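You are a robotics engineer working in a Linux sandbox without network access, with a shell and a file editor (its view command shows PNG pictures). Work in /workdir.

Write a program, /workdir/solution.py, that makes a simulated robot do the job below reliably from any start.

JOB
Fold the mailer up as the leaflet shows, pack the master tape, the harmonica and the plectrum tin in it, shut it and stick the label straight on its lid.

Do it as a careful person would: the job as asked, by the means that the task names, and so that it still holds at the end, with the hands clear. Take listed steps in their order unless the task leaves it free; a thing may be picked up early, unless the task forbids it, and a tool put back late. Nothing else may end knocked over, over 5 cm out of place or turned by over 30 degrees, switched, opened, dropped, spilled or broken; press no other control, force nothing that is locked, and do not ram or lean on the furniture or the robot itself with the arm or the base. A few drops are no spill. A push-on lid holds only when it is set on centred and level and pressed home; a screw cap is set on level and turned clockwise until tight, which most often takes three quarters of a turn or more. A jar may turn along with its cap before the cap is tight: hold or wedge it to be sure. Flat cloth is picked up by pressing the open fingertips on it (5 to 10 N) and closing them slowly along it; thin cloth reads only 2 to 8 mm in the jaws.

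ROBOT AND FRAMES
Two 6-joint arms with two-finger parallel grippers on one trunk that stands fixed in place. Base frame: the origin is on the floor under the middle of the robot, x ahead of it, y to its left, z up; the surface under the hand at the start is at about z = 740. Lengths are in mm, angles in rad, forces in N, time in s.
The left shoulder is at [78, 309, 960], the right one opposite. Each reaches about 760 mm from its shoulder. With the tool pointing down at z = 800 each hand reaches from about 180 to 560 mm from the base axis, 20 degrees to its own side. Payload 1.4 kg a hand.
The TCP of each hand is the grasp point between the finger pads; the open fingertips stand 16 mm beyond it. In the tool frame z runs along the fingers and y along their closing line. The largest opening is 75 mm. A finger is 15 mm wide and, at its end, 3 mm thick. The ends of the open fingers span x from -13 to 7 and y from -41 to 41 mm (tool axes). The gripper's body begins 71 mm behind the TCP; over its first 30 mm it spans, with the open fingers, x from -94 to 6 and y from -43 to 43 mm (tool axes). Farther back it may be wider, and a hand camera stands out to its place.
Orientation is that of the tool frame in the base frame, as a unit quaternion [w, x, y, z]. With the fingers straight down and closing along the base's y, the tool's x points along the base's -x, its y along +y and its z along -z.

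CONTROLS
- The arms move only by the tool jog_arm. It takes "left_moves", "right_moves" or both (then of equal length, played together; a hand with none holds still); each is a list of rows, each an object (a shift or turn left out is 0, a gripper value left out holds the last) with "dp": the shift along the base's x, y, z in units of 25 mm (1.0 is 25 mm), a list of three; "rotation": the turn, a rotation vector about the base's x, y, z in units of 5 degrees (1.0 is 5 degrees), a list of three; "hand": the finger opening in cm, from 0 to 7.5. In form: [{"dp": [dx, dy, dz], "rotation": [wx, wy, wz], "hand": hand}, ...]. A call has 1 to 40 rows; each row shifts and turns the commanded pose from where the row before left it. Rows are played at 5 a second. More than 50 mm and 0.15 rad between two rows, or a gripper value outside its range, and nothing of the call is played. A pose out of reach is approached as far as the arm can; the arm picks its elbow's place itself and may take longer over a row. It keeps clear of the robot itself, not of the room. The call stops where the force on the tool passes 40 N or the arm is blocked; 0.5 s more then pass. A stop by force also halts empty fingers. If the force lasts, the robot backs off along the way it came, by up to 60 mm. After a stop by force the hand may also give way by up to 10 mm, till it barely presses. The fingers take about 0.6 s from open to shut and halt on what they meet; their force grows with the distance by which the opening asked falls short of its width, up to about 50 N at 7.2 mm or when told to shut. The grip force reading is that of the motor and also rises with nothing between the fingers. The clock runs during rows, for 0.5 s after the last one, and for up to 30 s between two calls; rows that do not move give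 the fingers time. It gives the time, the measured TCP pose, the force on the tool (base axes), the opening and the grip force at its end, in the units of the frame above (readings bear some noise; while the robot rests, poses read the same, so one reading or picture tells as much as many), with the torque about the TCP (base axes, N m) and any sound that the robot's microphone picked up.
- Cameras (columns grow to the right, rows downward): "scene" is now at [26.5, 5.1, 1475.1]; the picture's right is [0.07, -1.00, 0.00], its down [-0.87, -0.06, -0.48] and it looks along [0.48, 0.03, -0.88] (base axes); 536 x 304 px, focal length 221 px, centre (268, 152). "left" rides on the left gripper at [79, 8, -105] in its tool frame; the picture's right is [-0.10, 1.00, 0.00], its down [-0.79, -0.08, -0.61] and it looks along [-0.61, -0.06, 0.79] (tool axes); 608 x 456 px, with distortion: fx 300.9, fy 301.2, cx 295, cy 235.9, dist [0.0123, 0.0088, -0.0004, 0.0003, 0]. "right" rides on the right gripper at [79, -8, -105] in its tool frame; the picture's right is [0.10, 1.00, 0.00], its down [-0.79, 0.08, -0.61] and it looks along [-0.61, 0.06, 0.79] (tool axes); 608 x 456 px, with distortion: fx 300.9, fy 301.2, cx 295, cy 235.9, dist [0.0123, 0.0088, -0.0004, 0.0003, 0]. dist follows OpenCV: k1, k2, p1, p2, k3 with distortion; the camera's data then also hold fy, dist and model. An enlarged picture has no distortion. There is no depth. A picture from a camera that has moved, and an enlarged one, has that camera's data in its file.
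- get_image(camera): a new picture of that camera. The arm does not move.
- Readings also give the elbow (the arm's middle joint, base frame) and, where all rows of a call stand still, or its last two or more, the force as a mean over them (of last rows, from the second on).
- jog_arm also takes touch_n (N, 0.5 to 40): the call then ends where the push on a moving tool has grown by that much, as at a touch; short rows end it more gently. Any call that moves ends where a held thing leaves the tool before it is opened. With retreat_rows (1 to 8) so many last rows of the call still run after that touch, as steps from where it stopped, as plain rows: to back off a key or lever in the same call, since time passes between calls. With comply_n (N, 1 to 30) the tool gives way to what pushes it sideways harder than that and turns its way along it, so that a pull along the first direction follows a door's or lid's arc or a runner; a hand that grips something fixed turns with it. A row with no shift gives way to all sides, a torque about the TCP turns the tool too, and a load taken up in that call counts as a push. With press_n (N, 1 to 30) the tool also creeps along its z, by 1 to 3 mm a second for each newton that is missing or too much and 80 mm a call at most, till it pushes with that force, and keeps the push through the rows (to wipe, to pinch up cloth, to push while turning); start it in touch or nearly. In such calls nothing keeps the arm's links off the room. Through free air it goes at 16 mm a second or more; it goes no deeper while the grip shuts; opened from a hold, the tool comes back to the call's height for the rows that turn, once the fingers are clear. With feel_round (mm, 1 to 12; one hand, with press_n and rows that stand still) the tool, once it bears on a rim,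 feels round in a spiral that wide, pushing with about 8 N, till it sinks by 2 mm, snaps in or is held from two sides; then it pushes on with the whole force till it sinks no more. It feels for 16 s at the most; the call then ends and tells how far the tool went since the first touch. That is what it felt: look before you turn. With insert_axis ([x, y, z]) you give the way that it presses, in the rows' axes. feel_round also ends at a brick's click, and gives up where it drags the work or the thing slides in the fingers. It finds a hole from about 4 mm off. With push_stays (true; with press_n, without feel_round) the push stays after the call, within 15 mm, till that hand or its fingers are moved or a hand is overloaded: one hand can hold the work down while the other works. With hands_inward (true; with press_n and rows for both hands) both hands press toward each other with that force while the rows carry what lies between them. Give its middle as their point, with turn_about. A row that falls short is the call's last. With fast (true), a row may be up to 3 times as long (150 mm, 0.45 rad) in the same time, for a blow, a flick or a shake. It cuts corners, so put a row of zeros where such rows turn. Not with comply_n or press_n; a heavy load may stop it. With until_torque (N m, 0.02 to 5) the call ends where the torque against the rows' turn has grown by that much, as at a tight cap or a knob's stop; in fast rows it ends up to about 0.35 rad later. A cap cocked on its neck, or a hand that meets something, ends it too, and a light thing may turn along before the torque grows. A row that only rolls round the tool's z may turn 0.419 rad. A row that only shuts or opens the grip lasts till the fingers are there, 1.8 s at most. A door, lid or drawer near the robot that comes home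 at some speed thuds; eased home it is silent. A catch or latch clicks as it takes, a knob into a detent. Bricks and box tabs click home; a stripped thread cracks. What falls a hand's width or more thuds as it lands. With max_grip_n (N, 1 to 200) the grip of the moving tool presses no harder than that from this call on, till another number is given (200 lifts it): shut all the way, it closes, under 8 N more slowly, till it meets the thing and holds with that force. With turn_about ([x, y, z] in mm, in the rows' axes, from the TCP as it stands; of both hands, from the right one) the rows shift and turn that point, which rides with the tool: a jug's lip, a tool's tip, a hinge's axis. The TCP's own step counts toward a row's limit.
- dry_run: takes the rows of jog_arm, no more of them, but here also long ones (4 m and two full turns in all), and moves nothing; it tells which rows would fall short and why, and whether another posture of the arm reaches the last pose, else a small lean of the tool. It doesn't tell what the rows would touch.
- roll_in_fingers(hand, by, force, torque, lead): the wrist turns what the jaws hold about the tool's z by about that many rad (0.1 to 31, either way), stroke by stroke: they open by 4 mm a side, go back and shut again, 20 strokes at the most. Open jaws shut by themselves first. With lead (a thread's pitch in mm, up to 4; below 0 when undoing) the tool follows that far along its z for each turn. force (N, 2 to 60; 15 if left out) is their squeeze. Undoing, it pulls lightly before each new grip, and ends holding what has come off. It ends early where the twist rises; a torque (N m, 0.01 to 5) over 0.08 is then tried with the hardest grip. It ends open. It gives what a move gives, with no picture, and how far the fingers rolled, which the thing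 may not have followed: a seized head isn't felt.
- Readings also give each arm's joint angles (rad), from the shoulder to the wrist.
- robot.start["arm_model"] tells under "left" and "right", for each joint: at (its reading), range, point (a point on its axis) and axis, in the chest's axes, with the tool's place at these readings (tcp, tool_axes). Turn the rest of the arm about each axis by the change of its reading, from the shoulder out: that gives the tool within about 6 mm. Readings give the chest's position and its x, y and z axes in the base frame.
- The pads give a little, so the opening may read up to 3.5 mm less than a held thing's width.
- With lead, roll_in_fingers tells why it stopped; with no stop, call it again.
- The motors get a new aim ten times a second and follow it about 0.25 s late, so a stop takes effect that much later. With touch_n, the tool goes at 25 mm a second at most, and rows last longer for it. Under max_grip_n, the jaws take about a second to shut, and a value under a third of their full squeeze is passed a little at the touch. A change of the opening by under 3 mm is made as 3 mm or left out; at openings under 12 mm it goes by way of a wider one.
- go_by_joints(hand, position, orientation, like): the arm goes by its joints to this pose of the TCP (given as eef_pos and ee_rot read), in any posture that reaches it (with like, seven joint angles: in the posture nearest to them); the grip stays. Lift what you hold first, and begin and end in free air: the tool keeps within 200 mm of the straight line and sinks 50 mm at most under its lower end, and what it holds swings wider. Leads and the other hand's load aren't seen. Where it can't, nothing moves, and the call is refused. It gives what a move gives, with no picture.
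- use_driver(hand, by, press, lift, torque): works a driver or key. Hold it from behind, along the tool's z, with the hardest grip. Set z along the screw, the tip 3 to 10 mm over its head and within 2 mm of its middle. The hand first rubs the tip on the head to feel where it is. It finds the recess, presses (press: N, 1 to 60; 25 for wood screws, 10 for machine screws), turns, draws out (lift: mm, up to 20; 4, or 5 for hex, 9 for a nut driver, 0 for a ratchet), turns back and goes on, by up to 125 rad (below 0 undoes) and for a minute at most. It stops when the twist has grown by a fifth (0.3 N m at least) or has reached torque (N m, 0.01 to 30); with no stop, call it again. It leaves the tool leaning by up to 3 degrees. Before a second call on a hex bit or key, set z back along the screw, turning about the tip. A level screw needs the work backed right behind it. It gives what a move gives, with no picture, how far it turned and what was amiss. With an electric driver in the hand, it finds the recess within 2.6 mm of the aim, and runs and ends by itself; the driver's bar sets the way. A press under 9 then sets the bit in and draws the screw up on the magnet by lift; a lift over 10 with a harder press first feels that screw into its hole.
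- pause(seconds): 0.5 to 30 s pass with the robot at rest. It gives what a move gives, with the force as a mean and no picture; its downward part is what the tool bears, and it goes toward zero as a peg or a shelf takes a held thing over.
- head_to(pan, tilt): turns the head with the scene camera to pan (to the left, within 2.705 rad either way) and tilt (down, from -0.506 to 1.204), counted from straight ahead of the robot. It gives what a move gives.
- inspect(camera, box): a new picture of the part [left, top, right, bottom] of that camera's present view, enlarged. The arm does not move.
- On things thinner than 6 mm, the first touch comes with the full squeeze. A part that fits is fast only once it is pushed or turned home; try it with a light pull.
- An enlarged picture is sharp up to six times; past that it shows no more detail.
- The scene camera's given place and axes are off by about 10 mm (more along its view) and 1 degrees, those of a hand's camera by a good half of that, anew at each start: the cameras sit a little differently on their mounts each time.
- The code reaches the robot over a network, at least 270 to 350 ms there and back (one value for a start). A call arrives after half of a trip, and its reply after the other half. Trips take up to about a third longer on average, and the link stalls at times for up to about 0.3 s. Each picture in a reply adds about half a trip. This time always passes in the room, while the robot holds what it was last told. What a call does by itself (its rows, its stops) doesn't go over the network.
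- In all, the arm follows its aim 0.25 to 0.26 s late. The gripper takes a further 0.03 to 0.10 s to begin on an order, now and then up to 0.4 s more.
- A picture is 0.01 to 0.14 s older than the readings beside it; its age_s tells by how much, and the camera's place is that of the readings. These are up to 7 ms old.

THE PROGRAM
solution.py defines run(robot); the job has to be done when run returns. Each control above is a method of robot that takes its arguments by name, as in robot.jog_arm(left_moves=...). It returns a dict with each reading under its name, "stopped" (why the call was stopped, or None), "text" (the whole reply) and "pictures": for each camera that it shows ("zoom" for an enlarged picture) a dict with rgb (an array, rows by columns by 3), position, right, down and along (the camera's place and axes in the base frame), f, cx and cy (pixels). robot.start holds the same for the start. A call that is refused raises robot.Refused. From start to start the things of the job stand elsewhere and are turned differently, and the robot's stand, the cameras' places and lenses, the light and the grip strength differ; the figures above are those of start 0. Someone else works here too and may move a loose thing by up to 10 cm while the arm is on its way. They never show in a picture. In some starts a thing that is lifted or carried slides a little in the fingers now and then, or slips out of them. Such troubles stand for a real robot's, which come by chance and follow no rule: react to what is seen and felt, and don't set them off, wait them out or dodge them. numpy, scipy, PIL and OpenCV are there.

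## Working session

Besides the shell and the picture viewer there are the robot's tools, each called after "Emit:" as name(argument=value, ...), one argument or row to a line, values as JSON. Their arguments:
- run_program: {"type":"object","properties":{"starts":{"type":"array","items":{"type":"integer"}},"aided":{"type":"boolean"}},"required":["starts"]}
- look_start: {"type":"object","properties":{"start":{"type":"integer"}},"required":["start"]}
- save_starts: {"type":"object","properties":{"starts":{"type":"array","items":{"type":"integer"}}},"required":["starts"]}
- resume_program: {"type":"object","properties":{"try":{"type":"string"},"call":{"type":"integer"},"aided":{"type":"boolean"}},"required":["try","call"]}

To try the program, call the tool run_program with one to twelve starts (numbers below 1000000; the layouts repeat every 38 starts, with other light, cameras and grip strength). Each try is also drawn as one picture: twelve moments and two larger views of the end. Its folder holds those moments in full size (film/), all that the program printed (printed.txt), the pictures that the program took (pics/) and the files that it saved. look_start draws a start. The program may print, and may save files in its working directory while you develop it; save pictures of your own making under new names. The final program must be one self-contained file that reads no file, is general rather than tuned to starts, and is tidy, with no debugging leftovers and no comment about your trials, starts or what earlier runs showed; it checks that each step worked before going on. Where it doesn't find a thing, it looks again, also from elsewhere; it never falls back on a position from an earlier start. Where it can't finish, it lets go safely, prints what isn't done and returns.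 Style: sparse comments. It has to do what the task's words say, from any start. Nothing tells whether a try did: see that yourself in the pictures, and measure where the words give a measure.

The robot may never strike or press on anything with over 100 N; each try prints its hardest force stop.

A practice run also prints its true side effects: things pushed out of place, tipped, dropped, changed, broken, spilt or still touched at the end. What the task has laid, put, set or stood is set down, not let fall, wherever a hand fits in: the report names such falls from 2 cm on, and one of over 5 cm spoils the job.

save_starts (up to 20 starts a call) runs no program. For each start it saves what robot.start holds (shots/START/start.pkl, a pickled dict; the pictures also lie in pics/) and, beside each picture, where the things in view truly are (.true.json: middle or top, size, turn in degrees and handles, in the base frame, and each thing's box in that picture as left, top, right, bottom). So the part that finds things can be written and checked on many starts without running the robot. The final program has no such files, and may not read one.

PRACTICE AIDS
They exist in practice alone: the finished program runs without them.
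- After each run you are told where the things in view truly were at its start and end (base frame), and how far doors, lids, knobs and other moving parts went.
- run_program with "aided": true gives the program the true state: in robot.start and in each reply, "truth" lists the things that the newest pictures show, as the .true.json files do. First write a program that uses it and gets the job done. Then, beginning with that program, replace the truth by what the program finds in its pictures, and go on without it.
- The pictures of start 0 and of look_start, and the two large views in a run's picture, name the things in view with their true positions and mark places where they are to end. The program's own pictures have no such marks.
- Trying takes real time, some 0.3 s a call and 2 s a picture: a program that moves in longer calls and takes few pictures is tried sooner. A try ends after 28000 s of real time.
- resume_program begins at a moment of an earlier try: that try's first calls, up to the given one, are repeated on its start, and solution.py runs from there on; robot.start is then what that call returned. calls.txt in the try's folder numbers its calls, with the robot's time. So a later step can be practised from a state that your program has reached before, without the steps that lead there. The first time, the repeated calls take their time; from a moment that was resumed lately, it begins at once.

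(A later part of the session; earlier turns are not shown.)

Emit:
run_program(
  starts=[38,50,59,63,68,49,66,14,9,4,36,22],
  aided=true,
)

```text
start 38: the program ran to its end; ended at 845 s after 390 calls; force stops 0; side effects: post tray was pushed out of place; picture: runs/080_start38/film.png
truly, at the start (base frame, mm): mailer middle [412.0, 32.0, 741.0], turned -125.0 degrees; master tape middle [385.0, -328.0, 752.0], turned -75.0 degrees; mailer inside top [415.0, 30.0, 743.0], turned -125.0 degrees; harmonica middle [478.0, -308.0, 753.0], turned -82.0 degrees; plectrum tin middle [563.0, -289.0, 752.0], turned -72.0 degrees; label middle [466.0, 350.0, 815.0], turned -84.0 degrees; mailer front wall middle [337.0, 85.0, 741.0], turned to 0.0 degrees (shut 90.0, open 0.0); mailer right front ear middle [278.0, -2.0, 741.0], turned to -0.0 degrees (shut 90.0, open 0.0); mailer left front ear middle [398.0, 171.0, 741.0], turned to -0.0 degrees (shut 90.0, open 0.0); mailer right outer wall middle [344.0, -65.0, 741.0], turned to -0.0 degrees (shut 90.0, open 0.0); mailer right wall top middle [322.0, -97.0, 741.0], turned to 0.0 degrees (shut 90.0, open 0.0); mailer left outer wall middle [480.0, 130.0, 741.0], turned to -0.0 degrees (shut 90.0, open 0.0); mailer right inner wall middle [300.0, -129.0, 741.0], turned to 0.0 degrees (shut 90.0, open 0.0); mailer left wall top middle [502.0, 162.0, 741.0], turned to 0.0 degrees (shut 90.0, open 0.0); mailer back wall middle [488.0, -20.0, 741.0], turned to -0.0 degrees (shut 90.0, open 0.0); mailer right back ear middle [427.0, -106.0, 741.0], turned to 0.0 degrees (shut 90.0, open 0.0)
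truly, at the end (base frame, mm): mailer middle [418.0, -62.0, 741.0], turned -99.0 degrees; master tape middle [417.0, -59.0, 751.0], turned -8.0 degrees; mailer inside top [422.0, -62.0, 743.0], turned -99.0 degrees; harmonica middle [421.0, -67.0, 768.0], turned 82.0 degrees; plectrum tin middle [553.0, -400.0, 752.0], turned -69.0 degrees; label middle [466.0, 350.0, 815.0], turned -84.0 degrees; mailer right lid wing middle [461.0, -168.0, 867.0], turned to 0.1 degrees (shut 90.0, open 0.0); mailer right wall top middle [406.0, -141.0, 813.0], turned to 81.6 degrees (shut 90.0, open 0.0); mailer right outer wall middle [406.0, -144.0, 777.0], turned to 89.7 degrees (shut 90.0, open 0.0); mailer right inner wall middle [407.0, -137.0, 779.0], turned to 97.8 degrees (shut 90.0, open 0.0); mailer tuck flap middle [478.0, -71.0, 954.0], turned to -1.0 degrees (shut 90.0, open 0.0); label feeder middle [504.0, 354.0, 777.0], turned -84.0 degrees; mailer front wall middle [362.0, -53.0, 777.0], turned to 89.3 degrees (shut 90.0, open 0.0); mailer lid middle [476.0, -71.0, 867.0], turned to -0.2 degrees (shut 90.0, open 0.0); mailer left wall top middle [430.0, 18.0, 813.0], turned to 79.3 degrees (shut 90.0, open 0.0); purple post tray middle [462.0, -426.0, 746.0], turned -75.0 degrees
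truly, parts that move: mailer front wall turns from 90 (shut) to 0 (open) degrees: 0 at the start, 0 to 140.5 on the way, 89.3 at the end; mailer right front ear turns from 90 (shut) to 0 (open) degrees: -0 at the start, -11.1 to 166.6 on the way, 89.5 at the end; mailer left front ear turns from 90 (shut) to 0 (open) degrees: -0 at the start, -11.1 to 168 on the way, 89.5 at the end; mailer right outer wall turns from 90 (shut) to 0 (open) degrees: -0 at the start, -0 to 90.4 on the way, 89.7 at the end; mailer right wall top turns from 90 (shut) to 0 (open) degrees: 0 at the start, -0.1 to 82.4 on the way, 81.6 at the end; mailer left outer wall turns from 90 (shut) to 0 (open) degrees: -0 at the start, -0 to 90.3 on the way, 89.7 at the end; mailer right inner wall turns from 90 (shut) to 0 (open) degrees: 0 at the start, 0 to 111.9 on the way, 97.8 at the end; mailer left wall top turns from 90 (shut) to 0 (open) degrees: 0 at the start, 0 to 93.8 on the way, 79.3 at the end
Trouble: stopped in row 5 (right hand): the held thing left the tool; the commanded pose is now the measured one
Trouble: the plectrum tin is no longer where it was
Trouble: the plectrum tin is no longer where it was
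Trouble: the plectrum tin is no longer where it was
Trouble: the plectrum tin is no longer where it was
Trouble: the plectrum tin is no longer where it was

start 50: the program ran to its end; ended at 1042 s after 464 calls; force stops 0; side effects: none; picture: runs/080_start50/film.png
truly, at the start (base frame, mm): mailer middle [462.0, 104.0, 741.0], turned -113.0 degrees; master tape middle [720.0, -288.0, 752.0], turned 102.0 degrees; mailer inside top [465.0, 102.0, 743.0], turned -113.0 degrees; harmonica middle [625.0, -304.0, 753.0], turned 95.0 degrees; plectrum tin middle [539.0, -318.0, 752.0], turned 105.0 degrees; label middle [593.0, 405.0, 815.0], turned -56.0 degrees; mailer right front ear middle [338.0, 42.0, 741.0], turned to -0.0 degrees (shut 90.0, open 0.0); mailer front wall middle [377.0, 139.0, 741.0], turned to 0.0 degrees (shut 90.0, open 0.0); mailer right outer wall middle [416.0, -6.0, 741.0], turned to -0.0 degrees (shut 90.0, open 0.0); mailer right wall top middle [401.0, -42.0, 741.0], turned to 0.0 degrees (shut 90.0, open 0.0); mailer left front ear middle [418.0, 236.0, 741.0], turned to -0.0 degrees (shut 90.0, open 0.0); mailer right inner wall middle [386.0, -77.0, 741.0], turned to 0.0 degrees (shut 90.0, open 0.0); mailer left outer wall middle [507.0, 214.0, 741.0], turned to -0.0 degrees (shut 90.0, open 0.0); mailer right back ear middle [505.0, -28.0, 741.0], turned to 0.0 degrees (shut 90.0, open 0.0); mailer back wall middle [547.0, 69.0, 741.0], turned to -0.0 degrees (shut 90.0, open 0.0); mailer left wall top middle [522.0, 250.0, 741.0], turned to 0.0 degrees (shut 90.0, open 0.0)
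truly, at the end (base frame, mm): mailer middle [414.0, -37.0, 741.0], turned -99.0 degrees; label middle [416.0, -60.0, 812.0], turned -99.0 degrees; mailer right wall top middle [401.0, -117.0, 813.0], turned to 80.5 degrees (shut 90.0, open 0.0); mailer right front ear middle [370.0, -112.0, 776.0], turned to 89.7 degrees (shut 90.0, open 0.0); mailer right outer wall middle [401.0, -120.0, 777.0], turned to 89.7 degrees (shut 90.0, open 0.0); mailer right inner wall middle [402.0, -113.0, 779.0], turned to 98.9 degrees (shut 90.0, open 0.0); mailer right lid wing middle [405.0, -106.0, 784.0], turned to 96.7 degrees (shut 90.0, open 0.0); mailer left wall top middle [426.0, 42.0, 813.0], turned to 82.5 degrees (shut 90.0, open 0.0); mailer lid middle [414.0, -38.0, 810.0], turned to 91.4 degrees (shut 90.0, open 0.0); mailer left front ear middle [395.0, 47.0, 776.0], turned to 89.5 degrees (shut 90.0, open 0.0); mailer front wall middle [358.0, -29.0, 777.0], turned to 89.3 degrees (shut 90.0, open 0.0); mailer tuck flap middle [361.0, -29.0, 776.0], turned to 88.2 degrees (shut 90.0, open 0.0); mailer left outer wall middle [427.0, 45.0, 777.0], turned to 89.7 degrees (shut 90.0, open 0.0); mailer left inner wall middle [426.0, 38.0, 778.0], turned to 96.9 degrees (shut 90.0, open 0.0); mailer left lid wing middle [426.0, 30.0, 784.0], turned to 96.7 degrees (shut 90.0, open 0.0); mailer back wall middle [469.0, -46.0, 777.0], turned to 91.0 degrees (shut 90.0, open 0.0)
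truly, parts that move: mailer right front ear turns from 90 (shut) to 0 (open) degrees: -0 at the start, -3.1 to 163.5 on the way, 89.7 at the end; mailer front wall turns from 90 (shut) to 0 (open) degrees: 0 at the start, 0 to 136.2 on the way, 89.3 at the end; mailer right outer wall turns from 90 (shut) to 0 (open) degrees: -0 at the start, -0.5 to 90.4 on the way, 89.7 at the end; mailer right wall top turns from 90 (shut) to 0 (open) degrees: 0 at the start, 0 to 82 on the way, 80.5 at the end; mailer left front ear turns from 90 (shut) to 0 (open) degrees: -0 at the start, -3.1 to 166 on the way, 89.5 at the end; mailer right inner wall turns from 90 (shut) to 0 (open) degrees: 0 at the start, 0 to 117.5 on the way, 98.9 at the end; mailer left outer wall turns from 90 (shut) to 0 (open) degrees: -0 at the start, -0 to 90 on the way, 89.7 at the end; mailer right back ear turns from 90 (shut) to 0 (open) degrees: 0 at the start, -13.4 to 147.6 on the way, 89.5 at the end

start 59: the program ran to its end; ended at 1094 s after 479 calls; force stops 0; side effects: none; picture: runs/080_start59/film.png
truly, at the start (base frame, mm): mailer middle [402.0, -11.0, 741.0], turned -102.0 degrees; master tape middle [550.0, -368.0, 752.0], turned 83.0 degrees; mailer inside top [406.0, -12.0, 743.0], turned -102.0 degrees; harmonica middle [455.0, -352.0, 753.0], turned 76.0 degrees; plectrum tin middle [369.0, -336.0, 752.0], turned 86.0 degrees; label middle [439.0, 334.0, 815.0], turned -97.0 degrees; label feeder middle [476.0, 329.0, 777.0], turned -97.0 degrees; mailer right inner wall middle [362.0, -203.0, 741.0], turned to 0.0 degrees (shut 90.0, open 0.0); mailer right wall top middle [370.0, -165.0, 741.0], turned to 0.0 degrees (shut 90.0, open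 0.0); mailer right outer wall middle [378.0, -127.0, 741.0], turned to -0.0 degrees (shut 90.0, open 0.0); mailer right front ear middle [292.0, -95.0, 741.0], turned to -0.0 degrees (shut 90.0, open 0.0); purple post tray middle [463.0, -353.0, 746.0], turned 80.0 degrees; mailer right back ear middle [470.0, -132.0, 741.0], turned to 0.0 degrees (shut 90.0, open 0.0); mailer left inner wall middle [443.0, 181.0, 741.0], turned to 0.0 degrees (shut 90.0, open 0.0); mailer left front ear middle [335.0, 111.0, 741.0], turned to -0.0 degrees (shut 90.0, open 0.0); mailer left wall top middle [435.0, 144.0, 741.0], turned to 0.0 degrees (shut 90.0, open 0.0)
truly, at the end (base frame, mm): mailer middle [421.0, -72.0, 741.0], turned -90.0 degrees; label middle [424.0, -91.0, 812.0], turned -90.0 degrees; mailer right wall top middle [421.0, -152.0, 813.0], turned to 77.8 degrees (shut 90.0, open 0.0); mailer right front ear middle [389.0, -152.0, 776.0], turned to 89.9 degrees (shut 90.0, open 0.0); mailer right outer wall middle [421.0, -155.0, 777.0], turned to 89.7 degrees (shut 90.0, open 0.0); mailer right inner wall middle [421.0, -148.0, 779.0], turned to 101.5 degrees (shut 90.0, open 0.0); mailer right lid wing middle [422.0, -140.0, 784.0], turned to 97.3 degrees (shut 90.0, open 0.0); mailer front wall middle [364.0, -72.0, 777.0], turned to 89.3 degrees (shut 90.0, open 0.0); mailer tuck flap middle [367.0, -72.0, 776.0], turned to 88.2 degrees (shut 90.0, open 0.0); label feeder middle [476.0, 329.0, 777.0], turned -97.0 degrees; mailer lid middle [421.0, -72.0, 810.0], turned to 91.4 degrees (shut 90.0, open 0.0); purple post tray middle [463.0, -353.0, 746.0], turned 80.0 degrees; mailer back wall middle [476.0, -72.0, 777.0], turned to 91.0 degrees (shut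 90.0, open 0.0); mailer left wall top middle [421.0, 9.0, 813.0], turned to 82.0 degrees (shut 90.0, open 0.0); mailer left front ear middle [389.0, 9.0, 776.0], turned to 89.5 degrees (shut 90.0, open 0.0); mailer left lid wing middle [422.0, -2.0, 784.0], turned to 96.0 degrees (shut 90.0, open 0.0)
truly, parts that move: mailer right inner wall turns from 90 (shut) to 0 (open) degrees: 0 at the start, 0 to 117.9 on the way, 101.5 at the end; mailer right wall top turns from 90 (shut) to 0 (open) degrees: 0 at the start, -0.1 to 79.7 on the way, 77.8 at the end; mailer right outer wall turns from 90 (shut) to 0 (open) degrees: -0 at the start, -0 to 90.4 on the way, 89.7 at the end; mailer right front ear turns from 90 (shut) to 0 (open) degrees: -0 at the start, -14 to 167.7 on the way, 89.9 at the end; mailer right back ear turns from 90 (shut) to 0 (open) degrees: 0 at the start, -11.6 to 154.3 on the way, 89.5 at the end; mailer left inner wall turns from 90 (shut) to 0 (open) degrees: 0 at the start, 0 to 110.1 on the way, 97.4 at the end; mailer left front ear turns from 90 (shut) to 0 (open) degrees: -0 at the start, -14 to 166.2 on the way, 89.5 at the end; mailer left wall top turns from 90 (shut) to 0 (open) degrees: 0 at the start, 0 to 94.6 on the way, 82 at the end
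Trouble: the harmonica is not in the hand

start 63: the program ran to its end; ended at 1177 s after 506 calls; force stops 0; side effects: none; picture: runs/080_start63/film.png
truly, at the start (base frame, mm): mailer middle [444.0, -116.0, 741.0], turned -64.0 degrees; master tape middle [445.0, -422.0, 752.0], turned -80.0 degrees; mailer inside top [448.0, -114.0, 743.0], turned -64.0 degrees; harmonica middle [541.0, -410.0, 753.0], turned -87.0 degrees; plectrum tin middle [627.0, -399.0, 752.0], turned -77.0 degrees; label middle [519.0, 221.0, 815.0], turned -96.0 degrees; mailer left inner wall middle [357.0, 60.0, 741.0], turned to 0.0 degrees (shut 90.0, open 0.0); mailer left front ear middle [316.0, -62.0, 741.0], turned to -0.0 degrees (shut 90.0, open 0.0); mailer left wall top middle [374.0, 26.0, 741.0], turned to 0.0 degrees (shut 90.0, open 0.0); mailer left outer wall middle [392.0, -9.0, 741.0], turned to -0.0 degrees (shut 90.0, open 0.0); mailer front wall middle [362.0, -156.0, 741.0], turned to 0.0 degrees (shut 90.0, open 0.0); mailer left back ear middle [479.0, 18.0, 741.0], turned to 0.0 degrees (shut 90.0, open 0.0); mailer back wall middle [527.0, -75.0, 741.0], turned to -0.0 degrees (shut 90.0, open 0.0); mailer left lid wing middle [564.0, 53.0, 741.0], turned to 0.0 degrees (shut 90.0, open 0.0); mailer right front ear middle [409.0, -250.0, 741.0], turned to -0.0 degrees (shut 90.0, open 0.0); label feeder middle [557.0, 217.0, 777.0], turned -96.0 degrees
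truly, at the end (base frame, mm): mailer middle [383.0, -66.0, 741.0], turned -89.0 degrees; label middle [386.0, -86.0, 812.0], turned -89.0 degrees; mailer right wall top middle [385.0, -146.0, 813.0], turned to 81.7 degrees (shut 90.0, open 0.0); mailer right front ear middle [353.0, -146.0, 776.0], turned to 89.8 degrees (shut 90.0, open 0.0); mailer right outer wall middle [385.0, -149.0, 777.0], turned to 89.7 degrees (shut 90.0, open 0.0); mailer right inner wall middle [384.0, -142.0, 779.0], turned to 97.6 degrees (shut 90.0, open 0.0); mailer right lid wing middle [386.0, -133.0, 784.0], turned to 100.4 degrees (shut 90.0, open 0.0); mailer lid middle [384.0, -66.0, 810.0], turned to 91.5 degrees (shut 90.0, open 0.0); mailer front wall middle [326.0, -67.0, 777.0], turned to 89.4 degrees (shut 90.0, open 0.0); mailer tuck flap middle [329.0, -67.0, 776.0], turned to 88.1 degrees (shut 90.0, open 0.0); mailer left wall top middle [382.0, 15.0, 813.0], turned to 81.4 degrees (shut 90.0, open 0.0); mailer left front ear middle [350.0, 14.0, 776.0], turned to 89.5 degrees (shut 90.0, open 0.0); mailer back wall middle [439.0, -65.0, 777.0], turned to 90.9 degrees (shut 90.0, open 0.0); mailer left outer wall middle [382.0, 18.0, 777.0], turned to 89.7 degrees (shut 90.0, open 0.0); mailer left inner wall middle [382.0, 11.0, 779.0], turned to 98.0 degrees (shut 90.0, open 0.0); mailer left lid wing middle [384.0, 4.0, 784.0], turned to 95.0 degrees (shut 90.0, open 0.0)
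truly, parts that move: mailer left inner wall turns from 90 (shut) to 0 (open) degrees: 0 at the start, -0.1 to 110.2 on the way, 98 at the end; mailer left front ear turns from 90 (shut) to 0 (open) degrees: -0 at the start, -3.9 to 168 on the way, 89.5 at the end; mailer left wall top turns from 90 (shut) to 0 (open) degrees: 0 at the start, 0 to 95.9 on the way, 81.4 at the end; mailer left outer wall turns from 90 (shut) to 0 (open) degrees: -0 at the start, -0 to 90 on the way, 89.7 at the end; mailer front wall turns from 90 (shut) to 0 (open) degrees: 0 at the start, 0 to 136.7 on the way, 89.4 at the end; mailer left back ear turns from 90 (shut) to 0 (open) degrees: 0 at the start, -18.6 to 165.6 on the way, 89.5 at the end; mailer back wall turns from 90 (shut) to 0 (open) degrees: -0 at the start, -0.1 to 143.3 on the way, 90.9 at the end; mailer left lid wing turns from 90 (shut) to 0 (open) degrees: 0 at the start, -1.4 to 163 on the way, 95 at the end
Trouble: a panel did not stay folded

start 68: the program ran to its end; ended at 1140 s after 490 calls; force stops 0; side effects: none; picture: runs/080_start68/film.png
truly, at the start (base frame, mm): mailer middle [325.0, 42.0, 741.0], turned -77.0 degrees; master tape middle [462.0, -276.0, 752.0], turned 115.0 degrees; mailer inside top [329.0, 43.0, 743.0], turned -77.0 degrees; harmonica middle [373.0, -312.0, 753.0], turned 108.0 degrees; plectrum tin middle [293.0, -345.0, 752.0], turned 118.0 degrees; label middle [396.0, 359.0, 815.0], turned -120.0 degrees; mailer front wall middle [236.0, 21.0, 741.0], turned to 0.0 degrees (shut 90.0, open 0.0); purple post tray middle [381.0, -309.0, 746.0], turned 112.0 degrees; mailer left front ear middle [213.0, 123.0, 741.0], turned to -0.0 degrees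 (shut 90.0, open 0.0); mailer right inner wall middle [370.0, -149.0, 741.0], turned to 0.0 degrees (shut 90.0, open 0.0); mailer right front ear middle [261.0, -81.0, 741.0], turned to -0.0 degrees (shut 90.0, open 0.0); mailer left outer wall middle [298.0, 158.0, 741.0], turned to -0.0 degrees (shut 90.0, open 0.0); mailer right outer wall middle [352.0, -74.0, 741.0], turned to -0.0 degrees (shut 90.0, open 0.0); mailer back wall middle [415.0, 63.0, 741.0], turned to -0.0 degrees (shut 90.0, open 0.0); mailer right wall top middle [361.0, -112.0, 741.0], turned to 0.0 degrees (shut 90.0, open 0.0); mailer left wall top middle [289.0, 195.0, 741.0], turned to 0.0 degrees (shut 90.0, open 0.0)
truly, at the end (base frame, mm): mailer middle [391.0, -25.0, 741.0], turned -91.0 degrees; label middle [396.0, -46.0, 812.0], turned -90.0 degrees; mailer right wall top middle [390.0, -105.0, 813.0], turned to 88.3 degrees (shut 90.0, open 0.0); label feeder middle [429.0, 340.0, 777.0], turned -120.0 degrees; purple post tray middle [383.0, -314.0, 746.0], turned 111.0 degrees; mailer right front ear middle [358.0, -104.0, 776.0], turned to 89.7 degrees (shut 90.0, open 0.0); mailer right outer wall middle [390.0, -108.0, 777.0], turned to 89.6 degrees (shut 90.0, open 0.0); mailer right inner wall middle [390.0, -101.0, 778.0], turned to 91.1 degrees (shut 90.0, open 0.0); mailer right lid wing middle [392.0, -92.0, 784.0], turned to 100.5 degrees (shut 90.0, open 0.0); mailer left wall top middle [392.0, 56.0, 813.0], turned to 82.1 degrees (shut 90.0, open 0.0); mailer left front ear middle [361.0, 56.0, 776.0], turned to 89.5 degrees (shut 90.0, open 0.0); mailer lid middle [392.0, -25.0, 810.0], turned to 91.5 degrees (shut 90.0, open 0.0); mailer front wall middle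 [334.0, -24.0, 777.0], turned to 89.4 degrees (shut 90.0, open 0.0); mailer tuck flap middle [337.0, -24.0, 776.0], turned to 88.1 degrees (shut 90.0, open 0.0); mailer left outer wall middle [392.0, 59.0, 777.0], turned to 89.7 degrees (shut 90.0, open 0.0); mailer left inner wall middle [392.0, 52.0, 778.0], turned to 97.3 degrees (shut 90.0, open 0.0)
truly, parts that move: mailer front wall turns from 90 (shut) to 0 (open) degrees: 0 at the start, 0 to 142.1 on the way, 89.4 at the end; mailer left front ear turns from 90 (shut) to 0 (open) degrees: -0 at the start, -14.5 to 169.2 on the way, 89.5 at the end; mailer right inner wall turns from 90 (shut) to 0 (open) degrees: 0 at the start, 0 to 106.2 on the way, 91.1 at the end; mailer right front ear turns from 90 (shut) to 0 (open) degrees: -0 at the start, -14.5 to 162.7 on the way, 89.7 at the end; mailer left outer wall turns from 90 (shut) to 0 (open) degrees: -0 at the start, -0 to 90 on the way, 89.7 at the end; mailer right outer wall turns from 90 (shut) to 0 (open) degrees: -0 at the start, -0 to 90.4 on the way, 89.6 at the end; mailer back wall turns from 90 (shut) to 0 (open) degrees: -0 at the start, -0 to 141.9 on the way, 90.9 at the end; mailer right wall top turns from 90 (shut) to 0 (open) degrees: 0 at the start, 0 to 89.2 on the way, 88.3 at the end

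start 49: the program ran to its end; ended at 776 s after 348 calls; force stops 0; side effects: post tray was pushed out of place; picture: runs/080_start49/film.png
truly, at the start (base frame, mm): mailer middle [366.0, 87.0, 741.0], turned -180.0 degrees; master tape middle [346.0, -312.0, 752.0], turned -99.0 degrees; mailer inside top [366.0, 83.0, 743.0], turned -180.0 degrees; harmonica middle [440.0, -333.0, 753.0], turned -106.0 degrees; plectrum tin middle [525.0, -352.0, 752.0], turned -96.0 degrees; label middle [439.0, 303.0, 815.0], turned -72.0 degrees; mailer tuck flap middle [367.0, -182.0, 741.0], turned to -0.0 degrees (shut 90.0, open 0.0); mailer lid middle [367.0, -95.0, 741.0], turned to -0.0 degrees (shut 90.0, open 0.0); purple post tray middle [432.0, -331.0, 746.0], turned -102.0 degrees; mailer left lid wing middle [465.0, -95.0, 741.0], turned to 0.0 degrees (shut 90.0, open 0.0); mailer right lid wing middle [268.0, -95.0, 741.0], turned to 0.0 degrees (shut 90.0, open 0.0); label feeder middle [475.0, 315.0, 777.0], turned -72.0 degrees; mailer back wall middle [367.0, -5.0, 741.0], turned to -0.0 degrees (shut 90.0, open 0.0); mailer left back ear middle [472.0, -3.0, 741.0], turned to 0.0 degrees (shut 90.0, open 0.0); mailer right back ear middle [261.0, -4.0, 741.0], turned to 0.0 degrees (shut 90.0, open 0.0); mailer right front ear middle [261.0, 178.0, 741.0], turned to -0.0 degrees (shut 90.0, open 0.0)
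truly, at the end (base frame, mm): mailer middle [400.0, -21.0, 741.0], turned -93.0 degrees; master tape middle [400.0, -21.0, 751.0], turned -3.0 degrees; mailer inside top [404.0, -22.0, 743.0], turned -93.0 degrees; harmonica middle [402.0, -24.0, 768.0], turned 86.0 degrees; plectrum tin middle [523.0, -463.0, 752.0], turned -94.0 degrees; label middle [439.0, 303.0, 815.0], turned -72.0 degrees; mailer right lid wing middle [454.0, -122.0, 867.0], turned to 0.1 degrees (shut 90.0, open 0.0); mailer right wall top middle [396.0, -101.0, 813.0], turned to 81.5 degrees (shut 90.0, open 0.0); label feeder middle [475.0, 315.0, 777.0], turned -72.0 degrees; mailer right outer wall middle [396.0, -105.0, 777.0], turned to 89.7 degrees (shut 90.0, open 0.0); mailer left lid wing middle [463.0, 74.0, 867.0], turned to 0.1 degrees (shut 90.0, open 0.0); mailer right inner wall middle [397.0, -98.0, 779.0], turned to 97.9 degrees (shut 90.0, open 0.0); mailer left wall top middle [404.0, 59.0, 813.0], turned to 81.6 degrees (shut 90.0, open 0.0); mailer right back ear middle [428.0, -103.0, 776.0], turned to 89.5 degrees (shut 90.0, open 0.0); mailer left outer wall middle [404.0, 62.0, 777.0], turned to 89.7 degrees (shut 90.0, open 0.0); mailer left inner wall middle [404.0, 55.0, 779.0], turned to 97.8 degrees (shut 90.0, open 0.0)
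truly, parts that move: mailer tuck flap turns from 90 (shut) to 0 (open) degrees: -0 at the start, -1.2 to 3.8 on the way, -0.9 at the end; mailer lid turns from 90 (shut) to 0 (open) degrees: -0 at the start, -8.7 to 11.7 on the way, -0.2 at the end; mailer left lid wing turns from 90 (shut) to 0 (open) degrees: 0 at the start, 0 to 0.1 on the way, 0.1 at the end; mailer right lid wing turns from 90 (shut) to 0 (open) degrees: 0 at the start, 0 to 0.2 on the way, 0.1 at the end; mailer back wall turns from 90 (shut) to 0 (open) degrees: -0 at the start, -0 to 142.4 on the way, 89.3 at the end; mailer left back ear turns from 90 (shut) to 0 (open) degrees: 0 at the start, -16 to 162 on the way, 89.5 at the end; mailer right back ear turns from 90 (shut) to 0 (open) degrees: 0 at the start, -16 to 152.9 on the way, 89.5 at the end; mailer right front ear turns from 90 (shut) to 0 (open) degrees: -0 at the start, -9.6 to 172 on the way, 89.5 at the end
Trouble: the plectrum tin is no longer where it was
Trouble: the plectrum tin is no longer where it was
Trouble: the plectrum tin is no longer where it was
Trouble: the plectrum tin is no longer where it was
Trouble: the plectrum tin is no longer where it was

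start 66: the program ran to its end; ended at 1250 s after 554 calls; force stops 0; side effects: none; picture: runs/080_start66/film.png
truly, at the start (base frame, mm): mailer middle [395.0, 85.0, 741.0], turned -55.0 degrees; master tape middle [292.0, -160.0, 752.0], turned -155.0 degrees; mailer inside top [399.0, 88.0, 743.0], turned -55.0 degrees; harmonica middle [328.0, -249.0, 753.0], turned -162.0 degrees; plectrum tin middle [360.0, -330.0, 752.0], turned -152.0 degrees; label middle [437.0, 447.0, 815.0], turned -92.0 degrees; purple post tray middle [325.0, -242.0, 746.0], turned -158.0 degrees; mailer right front ear middle [382.0, -53.0, 741.0], turned to -0.0 degrees (shut 90.0, open 0.0); mailer left outer wall middle [326.0, 183.0, 741.0], turned to -0.0 degrees (shut 90.0, open 0.0); mailer left wall top middle [304.0, 214.0, 741.0], turned to 0.0 degrees (shut 90.0, open 0.0); mailer left front ear middle [261.0, 119.0, 741.0], turned to -0.0 degrees (shut 90.0, open 0.0); mailer right inner wall middle [509.0, -75.0, 741.0], turned to 0.0 degrees (shut 90.0, open 0.0); mailer right wall top middle [487.0, -43.0, 741.0], turned to 0.0 degrees (shut 90.0, open 0.0); mailer left inner wall middle [282.0, 245.0, 741.0], turned to 0.0 degrees (shut 90.0, open 0.0); mailer right outer wall middle [464.0, -12.0, 741.0], turned to -0.0 degrees (shut 90.0, open 0.0); mailer left back ear middle [408.0, 224.0, 741.0], turned to 0.0 degrees (shut 90.0, open 0.0)
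truly, at the end (base frame, mm): mailer middle [419.0, 2.0, 741.0], turned -92.0 degrees; label middle [421.0, -20.0, 812.0], turned -92.0 degrees; purple post tray middle [326.0, -242.0, 746.0], turned -158.0 degrees; mailer left wall top middle [422.0, 82.0, 813.0], turned to 79.8 degrees (shut 90.0, open 0.0); mailer right wall top middle [417.0, -78.0, 813.0], turned to 75.9 degrees (shut 90.0, open 0.0); mailer left front ear middle [390.0, 83.0, 776.0], turned to 89.5 degrees (shut 90.0, open 0.0); mailer right front ear middle [385.0, -77.0, 776.0], turned to 89.8 degrees (shut 90.0, open 0.0); mailer left outer wall middle [422.0, 85.0, 777.0], turned to 89.7 degrees (shut 90.0, open 0.0); mailer right outer wall middle [416.0, -82.0, 777.0], turned to 89.8 degrees (shut 90.0, open 0.0); mailer left inner wall middle [422.0, 78.0, 779.0], turned to 99.5 degrees (shut 90.0, open 0.0); mailer right inner wall middle [417.0, -75.0, 779.0], turned to 103.3 degrees (shut 90.0, open 0.0); mailer left lid wing middle [423.0, 70.0, 784.0], turned to 97.1 degrees (shut 90.0, open 0.0); mailer right lid wing middle [419.0, -66.0, 784.0], turned to 98.8 degrees (shut 90.0, open 0.0); label feeder middle [475.0, 446.0, 777.0], turned -92.0 degrees; mailer front wall middle [362.0, 4.0, 777.0], turned to 89.4 degrees (shut 90.0, open 0.0); mailer lid middle [420.0, 2.0, 810.0], turned to 91.4 degrees (shut 90.0, open 0.0)
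truly, parts that move: mailer right front ear turns from 90 (shut) to 0 (open) degrees: -0 at the start, -12.8 to 162.6 on the way, 89.8 at the end; mailer left outer wall turns from 90 (shut) to 0 (open) degrees: -0 at the start, -0 to 90.4 on the way, 89.7 at the end; mailer left wall top turns from 90 (shut) to 0 (open) degrees: 0 at the start, 0 to 90.5 on the way, 79.8 at the end; mailer left front ear turns from 90 (shut) to 0 (open) degrees: -0 at the start, -12.8 to 169.3 on the way, 89.5 at the end; mailer right inner wall turns from 90 (shut) to 0 (open) degrees: 0 at the start, 0 to 119.2 on the way, 103.3 at the end; mailer right wall top turns from 90 (shut) to 0 (open) degrees: 0 at the start, -0.1 to 80 on the way, 75.9 at the end; mailer left inner wall turns from 90 (shut) to 0 (open) degrees: 0 at the start, -0.1 to 110 on the way, 99.5 at the end; mailer right outer wall turns from 90 (shut) to 0 (open) degrees: -0 at the start, -0 to 90.4 on the way, 89.8 at the end
Trouble: stopped in row 5 (right hand): the held thing left the tool; the commanded pose is now the measured one
Trouble: stopped in row 1 (right hand): the held thing left the tool; the commanded pose is now the measured one

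start 14: the program ran to its end; ended at 671 s after 277 calls; force stops 1, the hardest at 40 N; side effects: none; picture: runs/080_start14/film.png
truly, at the start (base frame, mm): mailer middle [368.0, 138.0, 741.0], turned -98.0 degrees; master tape middle [443.0, -218.0, 752.0], turned 114.0 degrees; mailer inside top [372.0, 137.0, 743.0], turned -98.0 degrees; harmonica middle [353.0, -252.0, 753.0], turned 107.0 degrees; plectrum tin middle [272.0, -283.0, 752.0], turned 117.0 degrees; label middle [389.0, 487.0, 815.0], turned -117.0 degrees; mailer front wall middle [277.0, 150.0, 741.0], turned to 0.0 degrees (shut 90.0, open 0.0); mailer right front ear middle [264.0, 46.0, 741.0], turned to -0.0 degrees (shut 90.0, open 0.0); mailer left front ear middle [293.0, 254.0, 741.0], turned to -0.0 degrees (shut 90.0, open 0.0); mailer right outer wall middle [352.0, 20.0, 741.0], turned to -0.0 degrees (shut 90.0, open 0.0); mailer left outer wall middle [384.0, 256.0, 741.0], turned to -0.0 degrees (shut 90.0, open 0.0); mailer back wall middle [460.0, 125.0, 741.0], turned to -0.0 degrees (shut 90.0, open 0.0); mailer right wall top middle [347.0, -19.0, 741.0], turned to 0.0 degrees (shut 90.0, open 0.0); mailer left wall top middle [390.0, 294.0, 741.0], turned to 0.0 degrees (shut 90.0, open 0.0); mailer right back ear middle [444.0, 21.0, 741.0], turned to 0.0 degrees (shut 90.0, open 0.0); mailer left back ear middle [472.0, 229.0, 741.0], turned to 0.0 degrees (shut 90.0, open 0.0)
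truly, at the end (base frame, mm): mailer middle [313.0, -117.0, 805.0], turned -62.0 degrees; master tape middle [443.0, -218.0, 752.0], turned 114.0 degrees; mailer inside top [315.0, -116.0, 802.0], turned -62.0 degrees; harmonica middle [353.0, -252.0, 753.0], turned 107.0 degrees; plectrum tin middle [272.0, -283.0, 752.0], turned 117.0 degrees; label middle [389.0, 487.0, 815.0], turned -117.0 degrees; mailer right front ear middle [377.0, -172.0, 852.0], turned to 88.5 degrees (shut 90.0, open 0.0); mailer right outer wall middle [387.0, -196.0, 816.0], turned to 51.9 degrees (shut 90.0, open 0.0); mailer front wall middle [332.0, -103.0, 872.0], turned to 82.2 degrees (shut 90.0, open 0.0); mailer right wall top middle [424.0, -200.0, 823.0], turned to 39.4 degrees (shut 90.0, open 0.0); mailer right inner wall middle [426.0, -164.0, 825.0], turned to 61.2 degrees (shut 90.0, open 0.0); purple post tray middle [360.0, -249.0, 746.0], turned 111.0 degrees; mailer left inner wall middle [224.0, 57.0, 795.0], turned to 1.3 degrees (shut 90.0, open 0.0); mailer left front ear middle [281.0, -11.0, 866.0], turned to -0.4 degrees (shut 90.0, open 0.0); mailer back wall middle [355.0, -98.0, 750.0], turned to 78.8 degrees (shut 90.0, open 0.0); mailer left wall top middle [240.0, 22.0, 797.0], turned to 1.2 degrees (shut 90.0, open 0.0)
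truly, parts that move: mailer front wall turns from 90 (shut) to 0 (open) degrees: 0 at the start, 0 to 141.4 on the way, 82.2 at the end; mailer right front ear turns from 90 (shut) to 0 (open) degrees: -0 at the start, -13.1 to 163.9 on the way, 88.5 at the end; mailer left front ear turns from 90 (shut) to 0 (open) degrees: -0 at the start, -13.1 to 0.4 on the way, -0.4 at the end; mailer right outer wall turns from 90 (shut) to 0 (open) degrees: -0 at the start, -0 to 90.3 on the way, 51.9 at the end; mailer left outer wall turns from 90 (shut) to 0 (open) degrees: -0 at the start, -0 to 1.2 on the way, 1.2 at the end; mailer back wall turns from 90 (shut) to 0 (open) degrees: -0 at the start, -0 to 141.6 on the way, 78.8 at the end; mailer right wall top turns from 90 (shut) to 0 (open) degrees: 0 at the start, 0 to 70.5 on the way, 39.4 at the end; mailer left wall top turns from 90 (shut) to 0 (open) degrees: 0 at the start, -0.1 to 1.2 on the way, 1.2 at the end
Trouble: stopped in row 1 (left hand): the force on the tool passed its limit at 40 N (the readings are from after the stop); the commanded pose is now the measured one
Trouble: the mailer could not be made out
Trouble: the mailer could not be made out
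Trouble: the mailer could not be made out
Trouble: the mailer could not be made out

start 9: the program ran to its end; ended at 1092 s after 485 calls; force stops 0; side effects: none; picture: runs/080_start9/film.png
truly, at the start (base frame, mm): mailer middle [386.0, 60.0, 741.0], turned -91.0 degrees; master tape middle [389.0, -382.0, 752.0], turned -97.0 degrees; mailer inside top [390.0, 60.0, 743.0], turned -91.0 degrees; harmonica middle [484.0, -398.0, 753.0], turned -104.0 degrees; plectrum tin middle [570.0, -413.0, 752.0], turned -94.0 degrees; label middle [417.0, 382.0, 815.0], turned -91.0 degrees; mailer front wall middle [294.0, 61.0, 741.0], turned to 0.0 degrees (shut 90.0, open 0.0); mailer right inner wall middle [383.0, -136.0, 741.0], turned to 0.0 degrees (shut 90.0, open 0.0); mailer left front ear middle [297.0, 167.0, 741.0], turned to -0.0 degrees (shut 90.0, open 0.0); mailer right wall top middle [384.0, -98.0, 741.0], turned to 0.0 degrees (shut 90.0, open 0.0); mailer right front ear middle [294.0, -44.0, 741.0], turned to -0.0 degrees (shut 90.0, open 0.0); mailer right outer wall middle [384.0, -59.0, 741.0], turned to -0.0 degrees (shut 90.0, open 0.0); mailer left outer wall middle [388.0, 179.0, 741.0], turned to -0.0 degrees (shut 90.0, open 0.0); mailer left wall top middle [388.0, 218.0, 741.0], turned to 0.0 degrees (shut 90.0, open 0.0); mailer right back ear middle [475.0, -46.0, 741.0], turned to 0.0 degrees (shut 90.0, open 0.0); mailer back wall middle [478.0, 59.0, 741.0], turned to -0.0 degrees (shut 90.0, open 0.0)
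truly, at the end (base frame, mm): mailer middle [407.0, -84.0, 741.0], turned -93.0 degrees; label middle [409.0, -107.0, 812.0], turned -93.0 degrees; mailer right wall top middle [403.0, -164.0, 813.0], turned to 79.8 degrees (shut 90.0, open 0.0); mailer right front ear middle [372.0, -162.0, 776.0], turned to 89.9 degrees (shut 90.0, open 0.0); mailer right outer wall middle [403.0, -168.0, 777.0], turned to 89.7 degrees (shut 90.0, open 0.0); mailer right inner wall middle [403.0, -160.0, 779.0], turned to 99.6 degrees (shut 90.0, open 0.0); mailer right lid wing middle [406.0, -152.0, 784.0], turned to 98.6 degrees (shut 90.0, open 0.0); mailer front wall middle [350.0, -81.0, 777.0], turned to 89.4 degrees (shut 90.0, open 0.0); mailer tuck flap middle [353.0, -82.0, 776.0], turned to 88.2 degrees (shut 90.0, open 0.0); mailer lid middle [407.0, -84.0, 810.0], turned to 91.4 degrees (shut 90.0, open 0.0); label feeder middle [455.0, 382.0, 777.0], turned -91.0 degrees; purple post tray middle [463.0, -396.0, 746.0], turned -100.0 degrees; mailer back wall middle [463.0, -87.0, 777.0], turned to 91.0 degrees (shut 90.0, open 0.0); mailer left wall top middle [411.0, -4.0, 813.0], turned to 82.7 degrees (shut 90.0, open 0.0); mailer left lid wing middle [412.0, -16.0, 784.0], turned to 97.9 degrees (shut 90.0, open 0.0); mailer left front ear middle [379.0, -3.0, 776.0], turned to 89.5 degrees (shut 90.0, open 0.0)
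truly, parts that move: mailer front wall turns from 90 (shut) to 0 (open) degrees: 0 at the start, 0 to 142.1 on the way, 89.4 at the end; mailer right inner wall turns from 90 (shut) to 0 (open) degrees: 0 at the start, 0 to 111.5 on the way, 99.6 at the end; mailer left front ear turns from 90 (shut) to 0 (open) degrees: -0 at the start, -14.6 to 166.9 on the way, 89.5 at the end; mailer right wall top turns from 90 (shut) to 0 (open) degrees: 0 at the start, -0.2 to 80.4 on the way, 79.8 at the end; mailer right front ear turns from 90 (shut) to 0 (open) degrees: -0 at the start, -14.6 to 166.7 on the way, 89.9 at the end; mailer right outer wall turns from 90 (shut) to 0 (open) degrees: -0 at the start, -0 to 90.4 on the way, 89.7 at the end; mailer left outer wall turns from 90 (shut) to 0 (open) degrees: -0 at the start, -0 to 90 on the way, 89.6 at the end; mailer left wall top turns from 90 (shut) to 0 (open) degrees: 0 at the start, 0 to 97.1 on the way, 82.7 at the end

start 4: the program ran to its end; ended at 669 s after 277 calls; force stops 1, the hardest at 40 N; side effects: post box on the floor; picture: runs/080_start4/film.png
truly, at the start (base frame, mm): mailer middle [481.0, 92.0, 741.0], turned -72.0 degrees; master tape middle [472.0, -428.0, 752.0], turned 17.0 degrees; mailer inside top [485.0, 93.0, 743.0], turned -72.0 degrees; harmonica middle [449.0, -335.0, 753.0], turned 10.0 degrees; plectrum tin middle [428.0, -251.0, 752.0], turned 20.0 degrees; label middle [546.0, 451.0, 815.0], turned -119.0 degrees; mailer right front ear middle [427.0, -36.0, 741.0], turned to -0.0 degrees (shut 90.0, open 0.0); mailer left inner wall middle [422.0, 279.0, 741.0], turned to 0.0 degrees (shut 90.0, open 0.0); purple post tray middle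 [451.0, -343.0, 746.0], turned 14.0 degrees; mailer left wall top middle [434.0, 242.0, 741.0], turned to 0.0 degrees (shut 90.0, open 0.0); label feeder middle [579.0, 433.0, 777.0], turned -119.0 degrees; mailer front wall middle [394.0, 64.0, 741.0], turned to 0.0 degrees (shut 90.0, open 0.0); mailer right inner wall middle [541.0, -95.0, 741.0], turned to 0.0 degrees (shut 90.0, open 0.0); mailer right wall top middle [529.0, -59.0, 741.0], turned to 0.0 degrees (shut 90.0, open 0.0); mailer left front ear middle [363.0, 164.0, 741.0], turned to -0.0 degrees (shut 90.0, open 0.0); mailer left outer wall middle [445.0, 205.0, 741.0], turned to -0.0 degrees (shut 90.0, open 0.0)
truly, at the end (base frame, mm): mailer middle [253.0, -393.0, 2.0], turned -75.0 degrees; master tape middle [472.0, -428.0, 752.0], turned 17.0 degrees; mailer inside top [257.0, -392.0, 3.0], turned -75.0 degrees; harmonica middle [449.0, -335.0, 753.0], turned 10.0 degrees; plectrum tin middle [428.0, -251.0, 752.0], turned 20.0 degrees; label middle [546.0, 451.0, 815.0], turned -119.0 degrees; purple post tray middle [451.0, -343.0, 746.0], turned 14.0 degrees; label feeder middle [579.0, 433.0, 777.0], turned -119.0 degrees
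truly, parts that move: mailer right front ear turns from 90 (shut) to 0 (open) degrees: -0 at the start, -0 to 158.7 on the way, 88.7 at the end; mailer left inner wall turns from 90 (shut) to 0 (open) degrees: 0 at the start, 0 to 0.1 on the way, 0.1 at the end; mailer left wall top turns from 90 (shut) to 0 (open) degrees: 0 at the start, -0.1 to 0 on the way, -0.1 at the end; mailer front wall turns from 90 (shut) to 0 (open) degrees: 0 at the start, 0 to 133.7 on the way, 81.4 at the end; mailer right inner wall turns from 90 (shut) to 0 (open) degrees: 0 at the start, 0 to 108.2 on the way, 81.7 at the end; mailer right wall top turns from 90 (shut) to 0 (open) degrees: 0 at the start, -0.1 to 74 on the way, 51.2 at the end; mailer left front ear turns from 90 (shut) to 0 (open) degrees: -0 at the start, -0.1 to 5.1 on the way, 1.4 at the end; mailer left outer wall turns from 90 (shut) to 0 (open) degrees: -0 at the start, -0.6 to 0.2 on the way, -0.6 at the end
Trouble: stopped in row 1 (left hand): the force on the tool passed its limit at 40 N (the readings are from after the stop); the commanded pose is now the measured one
Trouble: the mailer could not be made out
Trouble: the mailer could not be made out
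Trouble: the mailer could not be made out
Trouble: the mailer could not be made out

start 36: the program ran to its end; ended at 905 s after 389 calls; force stops 0; side effects: none; picture: runs/080_start36/film.png
truly, at the start (base frame, mm): mailer middle [457.0, 12.0, 741.0], turned -61.0 degrees; master tape middle [354.0, -331.0, 752.0], turned -85.0 degrees; mailer inside top [460.0, 14.0, 743.0], turned -61.0 degrees; harmonica middle [450.0, -328.0, 753.0], turned -92.0 degrees; plectrum tin middle [537.0, -325.0, 752.0], turned -82.0 degrees; label middle [539.0, 443.0, 815.0], turned -115.0 degrees; mailer left front ear middle [327.0, 60.0, 741.0], turned to -0.0 degrees (shut 90.0, open 0.0); mailer left outer wall middle [399.0, 116.0, 741.0], turned to -0.0 degrees (shut 90.0, open 0.0); mailer left wall top middle [381.0, 150.0, 741.0], turned to 0.0 degrees (shut 90.0, open 0.0); mailer left inner wall middle [362.0, 184.0, 741.0], turned to 0.0 degrees (shut 90.0, open 0.0); mailer front wall middle [377.0, -32.0, 741.0], turned to 0.0 degrees (shut 90.0, open 0.0); mailer left back ear middle [485.0, 148.0, 741.0], turned to 0.0 degrees (shut 90.0, open 0.0); mailer back wall middle [538.0, 57.0, 741.0], turned to -0.0 degrees (shut 90.0, open 0.0); mailer right front ear middle [428.0, -124.0, 741.0], turned to -0.0 degrees (shut 90.0, open 0.0); mailer right outer wall middle [514.0, -92.0, 741.0], turned to -0.0 degrees (shut 90.0, open 0.0); mailer left lid wing middle [569.0, 186.0, 741.0], turned to 0.0 degrees (shut 90.0, open 0.0)
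truly, at the end (base frame, mm): mailer middle [416.0, -72.0, 741.0], turned -92.0 degrees; master tape middle [420.0, -71.0, 751.0], turned -2.0 degrees; mailer inside top [420.0, -72.0, 743.0], turned -92.0 degrees; harmonica middle [421.0, -76.0, 768.0], turned -92.0 degrees; plectrum tin middle [537.0, -325.0, 752.0], turned -82.0 degrees; label middle [539.0, 443.0, 815.0], turned -115.0 degrees; mailer right wall top middle [413.0, -152.0, 813.0], turned to 77.6 degrees (shut 90.0, open 0.0); mailer right lid wing middle [471.0, -172.0, 867.0], turned to 0.0 degrees (shut 90.0, open 0.0); mailer right front ear middle [382.0, -151.0, 776.0], turned to 89.5 degrees (shut 90.0, open 0.0); mailer right outer wall middle [413.0, -155.0, 777.0], turned to 89.7 degrees (shut 90.0, open 0.0); mailer right inner wall middle [414.0, -148.0, 779.0], turned to 101.7 degrees (shut 90.0, open 0.0); purple post tray middle [442.0, -328.0, 746.0], turned -88.0 degrees; mailer tuck flap middle [478.0, -74.0, 954.0], turned to -0.9 degrees (shut 90.0, open 0.0); mailer front wall middle [360.0, -70.0, 777.0], turned to 89.3 degrees (shut 90.0, open 0.0); mailer lid middle [475.0, -74.0, 867.0], turned to -0.5 degrees (shut 90.0, open 0.0); mailer back wall middle [473.0, -74.0, 777.0], turned to 89.2 degrees (shut 90.0, open 0.0)
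truly, parts that move: mailer left front ear turns from 90 (shut) to 0 (open) degrees: -0 at the start, -12.4 to 166.6 on the way, 89.5 at the end; mailer left outer wall turns from 90 (shut) to 0 (open) degrees: -0 at the start, -0 to 90 on the way, 89.6 at the end; mailer left wall top turns from 90 (shut) to 0 (open) degrees: 0 at the start, -0.2 to 97.9 on the way, 83.6 at the end; mailer left inner wall turns from 90 (shut) to 0 (open) degrees: 0 at the start, 0 to 104.1 on the way, 95.8 at the end; mailer front wall turns from 90 (shut) to 0 (open) degrees: 0 at the start, 0 to 141.1 on the way, 89.3 at the end; mailer left back ear turns from 90 (shut) to 0 (open) degrees: 0 at the start, -11.1 to 165 on the way, 89.5 at the end; mailer back wall turns from 90 (shut) to 0 (open) degrees: -0 at the start, -0 to 140.5 on the way, 89.2 at the end; mailer right front ear turns from 90 (shut) to 0 (open) degrees: -0 at the start, -12.4 to 164.7 on the way, 89.5 at the end
Trouble: the plectrum tin is no longer where it was
Trouble: the plectrum tin is no longer where it was
Trouble: the plectrum tin is no longer where it was
Trouble: the plectrum tin is no longer where it was
Trouble: the plectrum tin is no longer where it was

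start 22: the program ran to its end; ended at 791 s after 350 calls; force stops 0; side effects: post tray was pushed out of place; picture: runs/080_start22/film.png
truly, at the start (base frame, mm): mailer middle [528.0, -9.0, 741.0], turned 66.0 degrees; master tape middle [716.0, -337.0, 752.0], turned 120.0 degrees; mailer inside top [525.0, -7.0, 743.0], turned 66.0 degrees; harmonica middle [630.0, -381.0, 753.0], turned 113.0 degrees; plectrum tin middle [552.0, -420.0, 752.0], turned 123.0 degrees; label middle [579.0, 369.0, 815.0], turned -83.0 degrees; mailer tuck flap middle [282.0, 99.0, 741.0], turned to -0.0 degrees (shut 90.0, open 0.0); mailer left lid wing middle [322.0, -26.0, 741.0], turned to 0.0 degrees (shut 90.0, open 0.0); mailer lid middle [361.0, 64.0, 741.0], turned to -0.0 degrees (shut 90.0, open 0.0); mailer right lid wing middle [401.0, 154.0, 741.0], turned to 0.0 degrees (shut 90.0, open 0.0); mailer left back ear middle [403.0, -69.0, 741.0], turned to 0.0 degrees (shut 90.0, open 0.0); mailer back wall middle [444.0, 28.0, 741.0], turned to -0.0 degrees (shut 90.0, open 0.0); mailer right back ear middle [488.0, 124.0, 741.0], turned to -0.0 degrees (shut 90.0, open 0.0); mailer left outer wall middle [481.0, -118.0, 741.0], turned to -0.0 degrees (shut 90.0, open 0.0); mailer left wall top middle [465.0, -154.0, 741.0], turned to 0.0 degrees (shut 90.0, open 0.0); mailer left inner wall middle [450.0, -189.0, 741.0], turned to 0.0 degrees (shut 90.0, open 0.0)
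truly, at the end (base frame, mm): mailer middle [411.0, -30.0, 741.0], turned -96.0 degrees; master tape middle [629.0, -350.0, 752.0], turned 117.0 degrees; mailer inside top [415.0, -30.0, 743.0], turned -96.0 degrees; harmonica middle [542.0, -389.0, 753.0], turned 110.0 degrees; plectrum tin middle [462.0, -425.0, 752.0], turned 120.0 degrees; label middle [579.0, 369.0, 815.0], turned -83.0 degrees; mailer right lid wing middle [459.0, -134.0, 867.0], turned to 0.1 degrees (shut 90.0, open 0.0); mailer right wall top middle [403.0, -109.0, 813.0], turned to 76.7 degrees (shut 90.0, open 0.0); mailer right outer wall middle [402.0, -113.0, 777.0], turned to 89.7 degrees (shut 90.0, open 0.0); mailer right inner wall middle [403.0, -106.0, 779.0], turned to 102.6 degrees (shut 90.0, open 0.0); mailer tuck flap middle [473.0, -36.0, 954.0], turned to -0.9 degrees (shut 90.0, open 0.0); mailer left wall top middle [420.0, 50.0, 813.0], turned to 80.5 degrees (shut 90.0, open 0.0); mailer left front ear middle [389.0, 54.0, 776.0], turned to 89.5 degrees (shut 90.0, open 0.0); mailer left lid wing middle [481.0, 62.0, 867.0], turned to 0.1 degrees (shut 90.0, open 0.0); mailer front wall middle [355.0, -23.0, 777.0], turned to 89.2 degrees (shut 90.0, open 0.0); mailer lid middle [470.0, -36.0, 867.0], turned to -0.4 degrees (shut 90.0, open 0.0)
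truly, parts that move: mailer tuck flap turns from 90 (shut) to 0 (open) degrees: -0 at the start, -1.2 to 3.9 on the way, -0.9 at the end; mailer left lid wing turns from 90 (shut) to 0 (open) degrees: 0 at the start, 0 to 0.1 on the way, 0.1 at the end; mailer lid turns from 90 (shut) to 0 (open) degrees: -0 at the start, -6.7 to 11.8 on the way, -0.4 at the end; mailer right lid wing turns from 90 (shut) to 0 (open) degrees: 0 at the start, 0 to 0.1 on the way, 0.1 at the end; mailer left back ear turns from 90 (shut) to 0 (open) degrees: 0 at the start, -10.7 to 163.1 on the way, 89.5 at the end; mailer back wall turns from 90 (shut) to 0 (open) degrees: -0 at the start, -0.1 to 140.3 on the way, 89 at the end; mailer right back ear turns from 90 (shut) to 0 (open) degrees: -0 at the start, -10.7 to 152.6 on the way, 89.5 at the end; mailer left outer wall turns from 90 (shut) to 0 (open) degrees: -0 at the start, -0 to 90.4 on the way, 89.7 at the end
Trouble: the master tape is no longer where it was
Trouble: the master tape is no longer where it was
Trouble: the master tape is no longer where it was
Trouble: the master tape is no longer where it was
Trouble: the master tape is no longer where it was
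```

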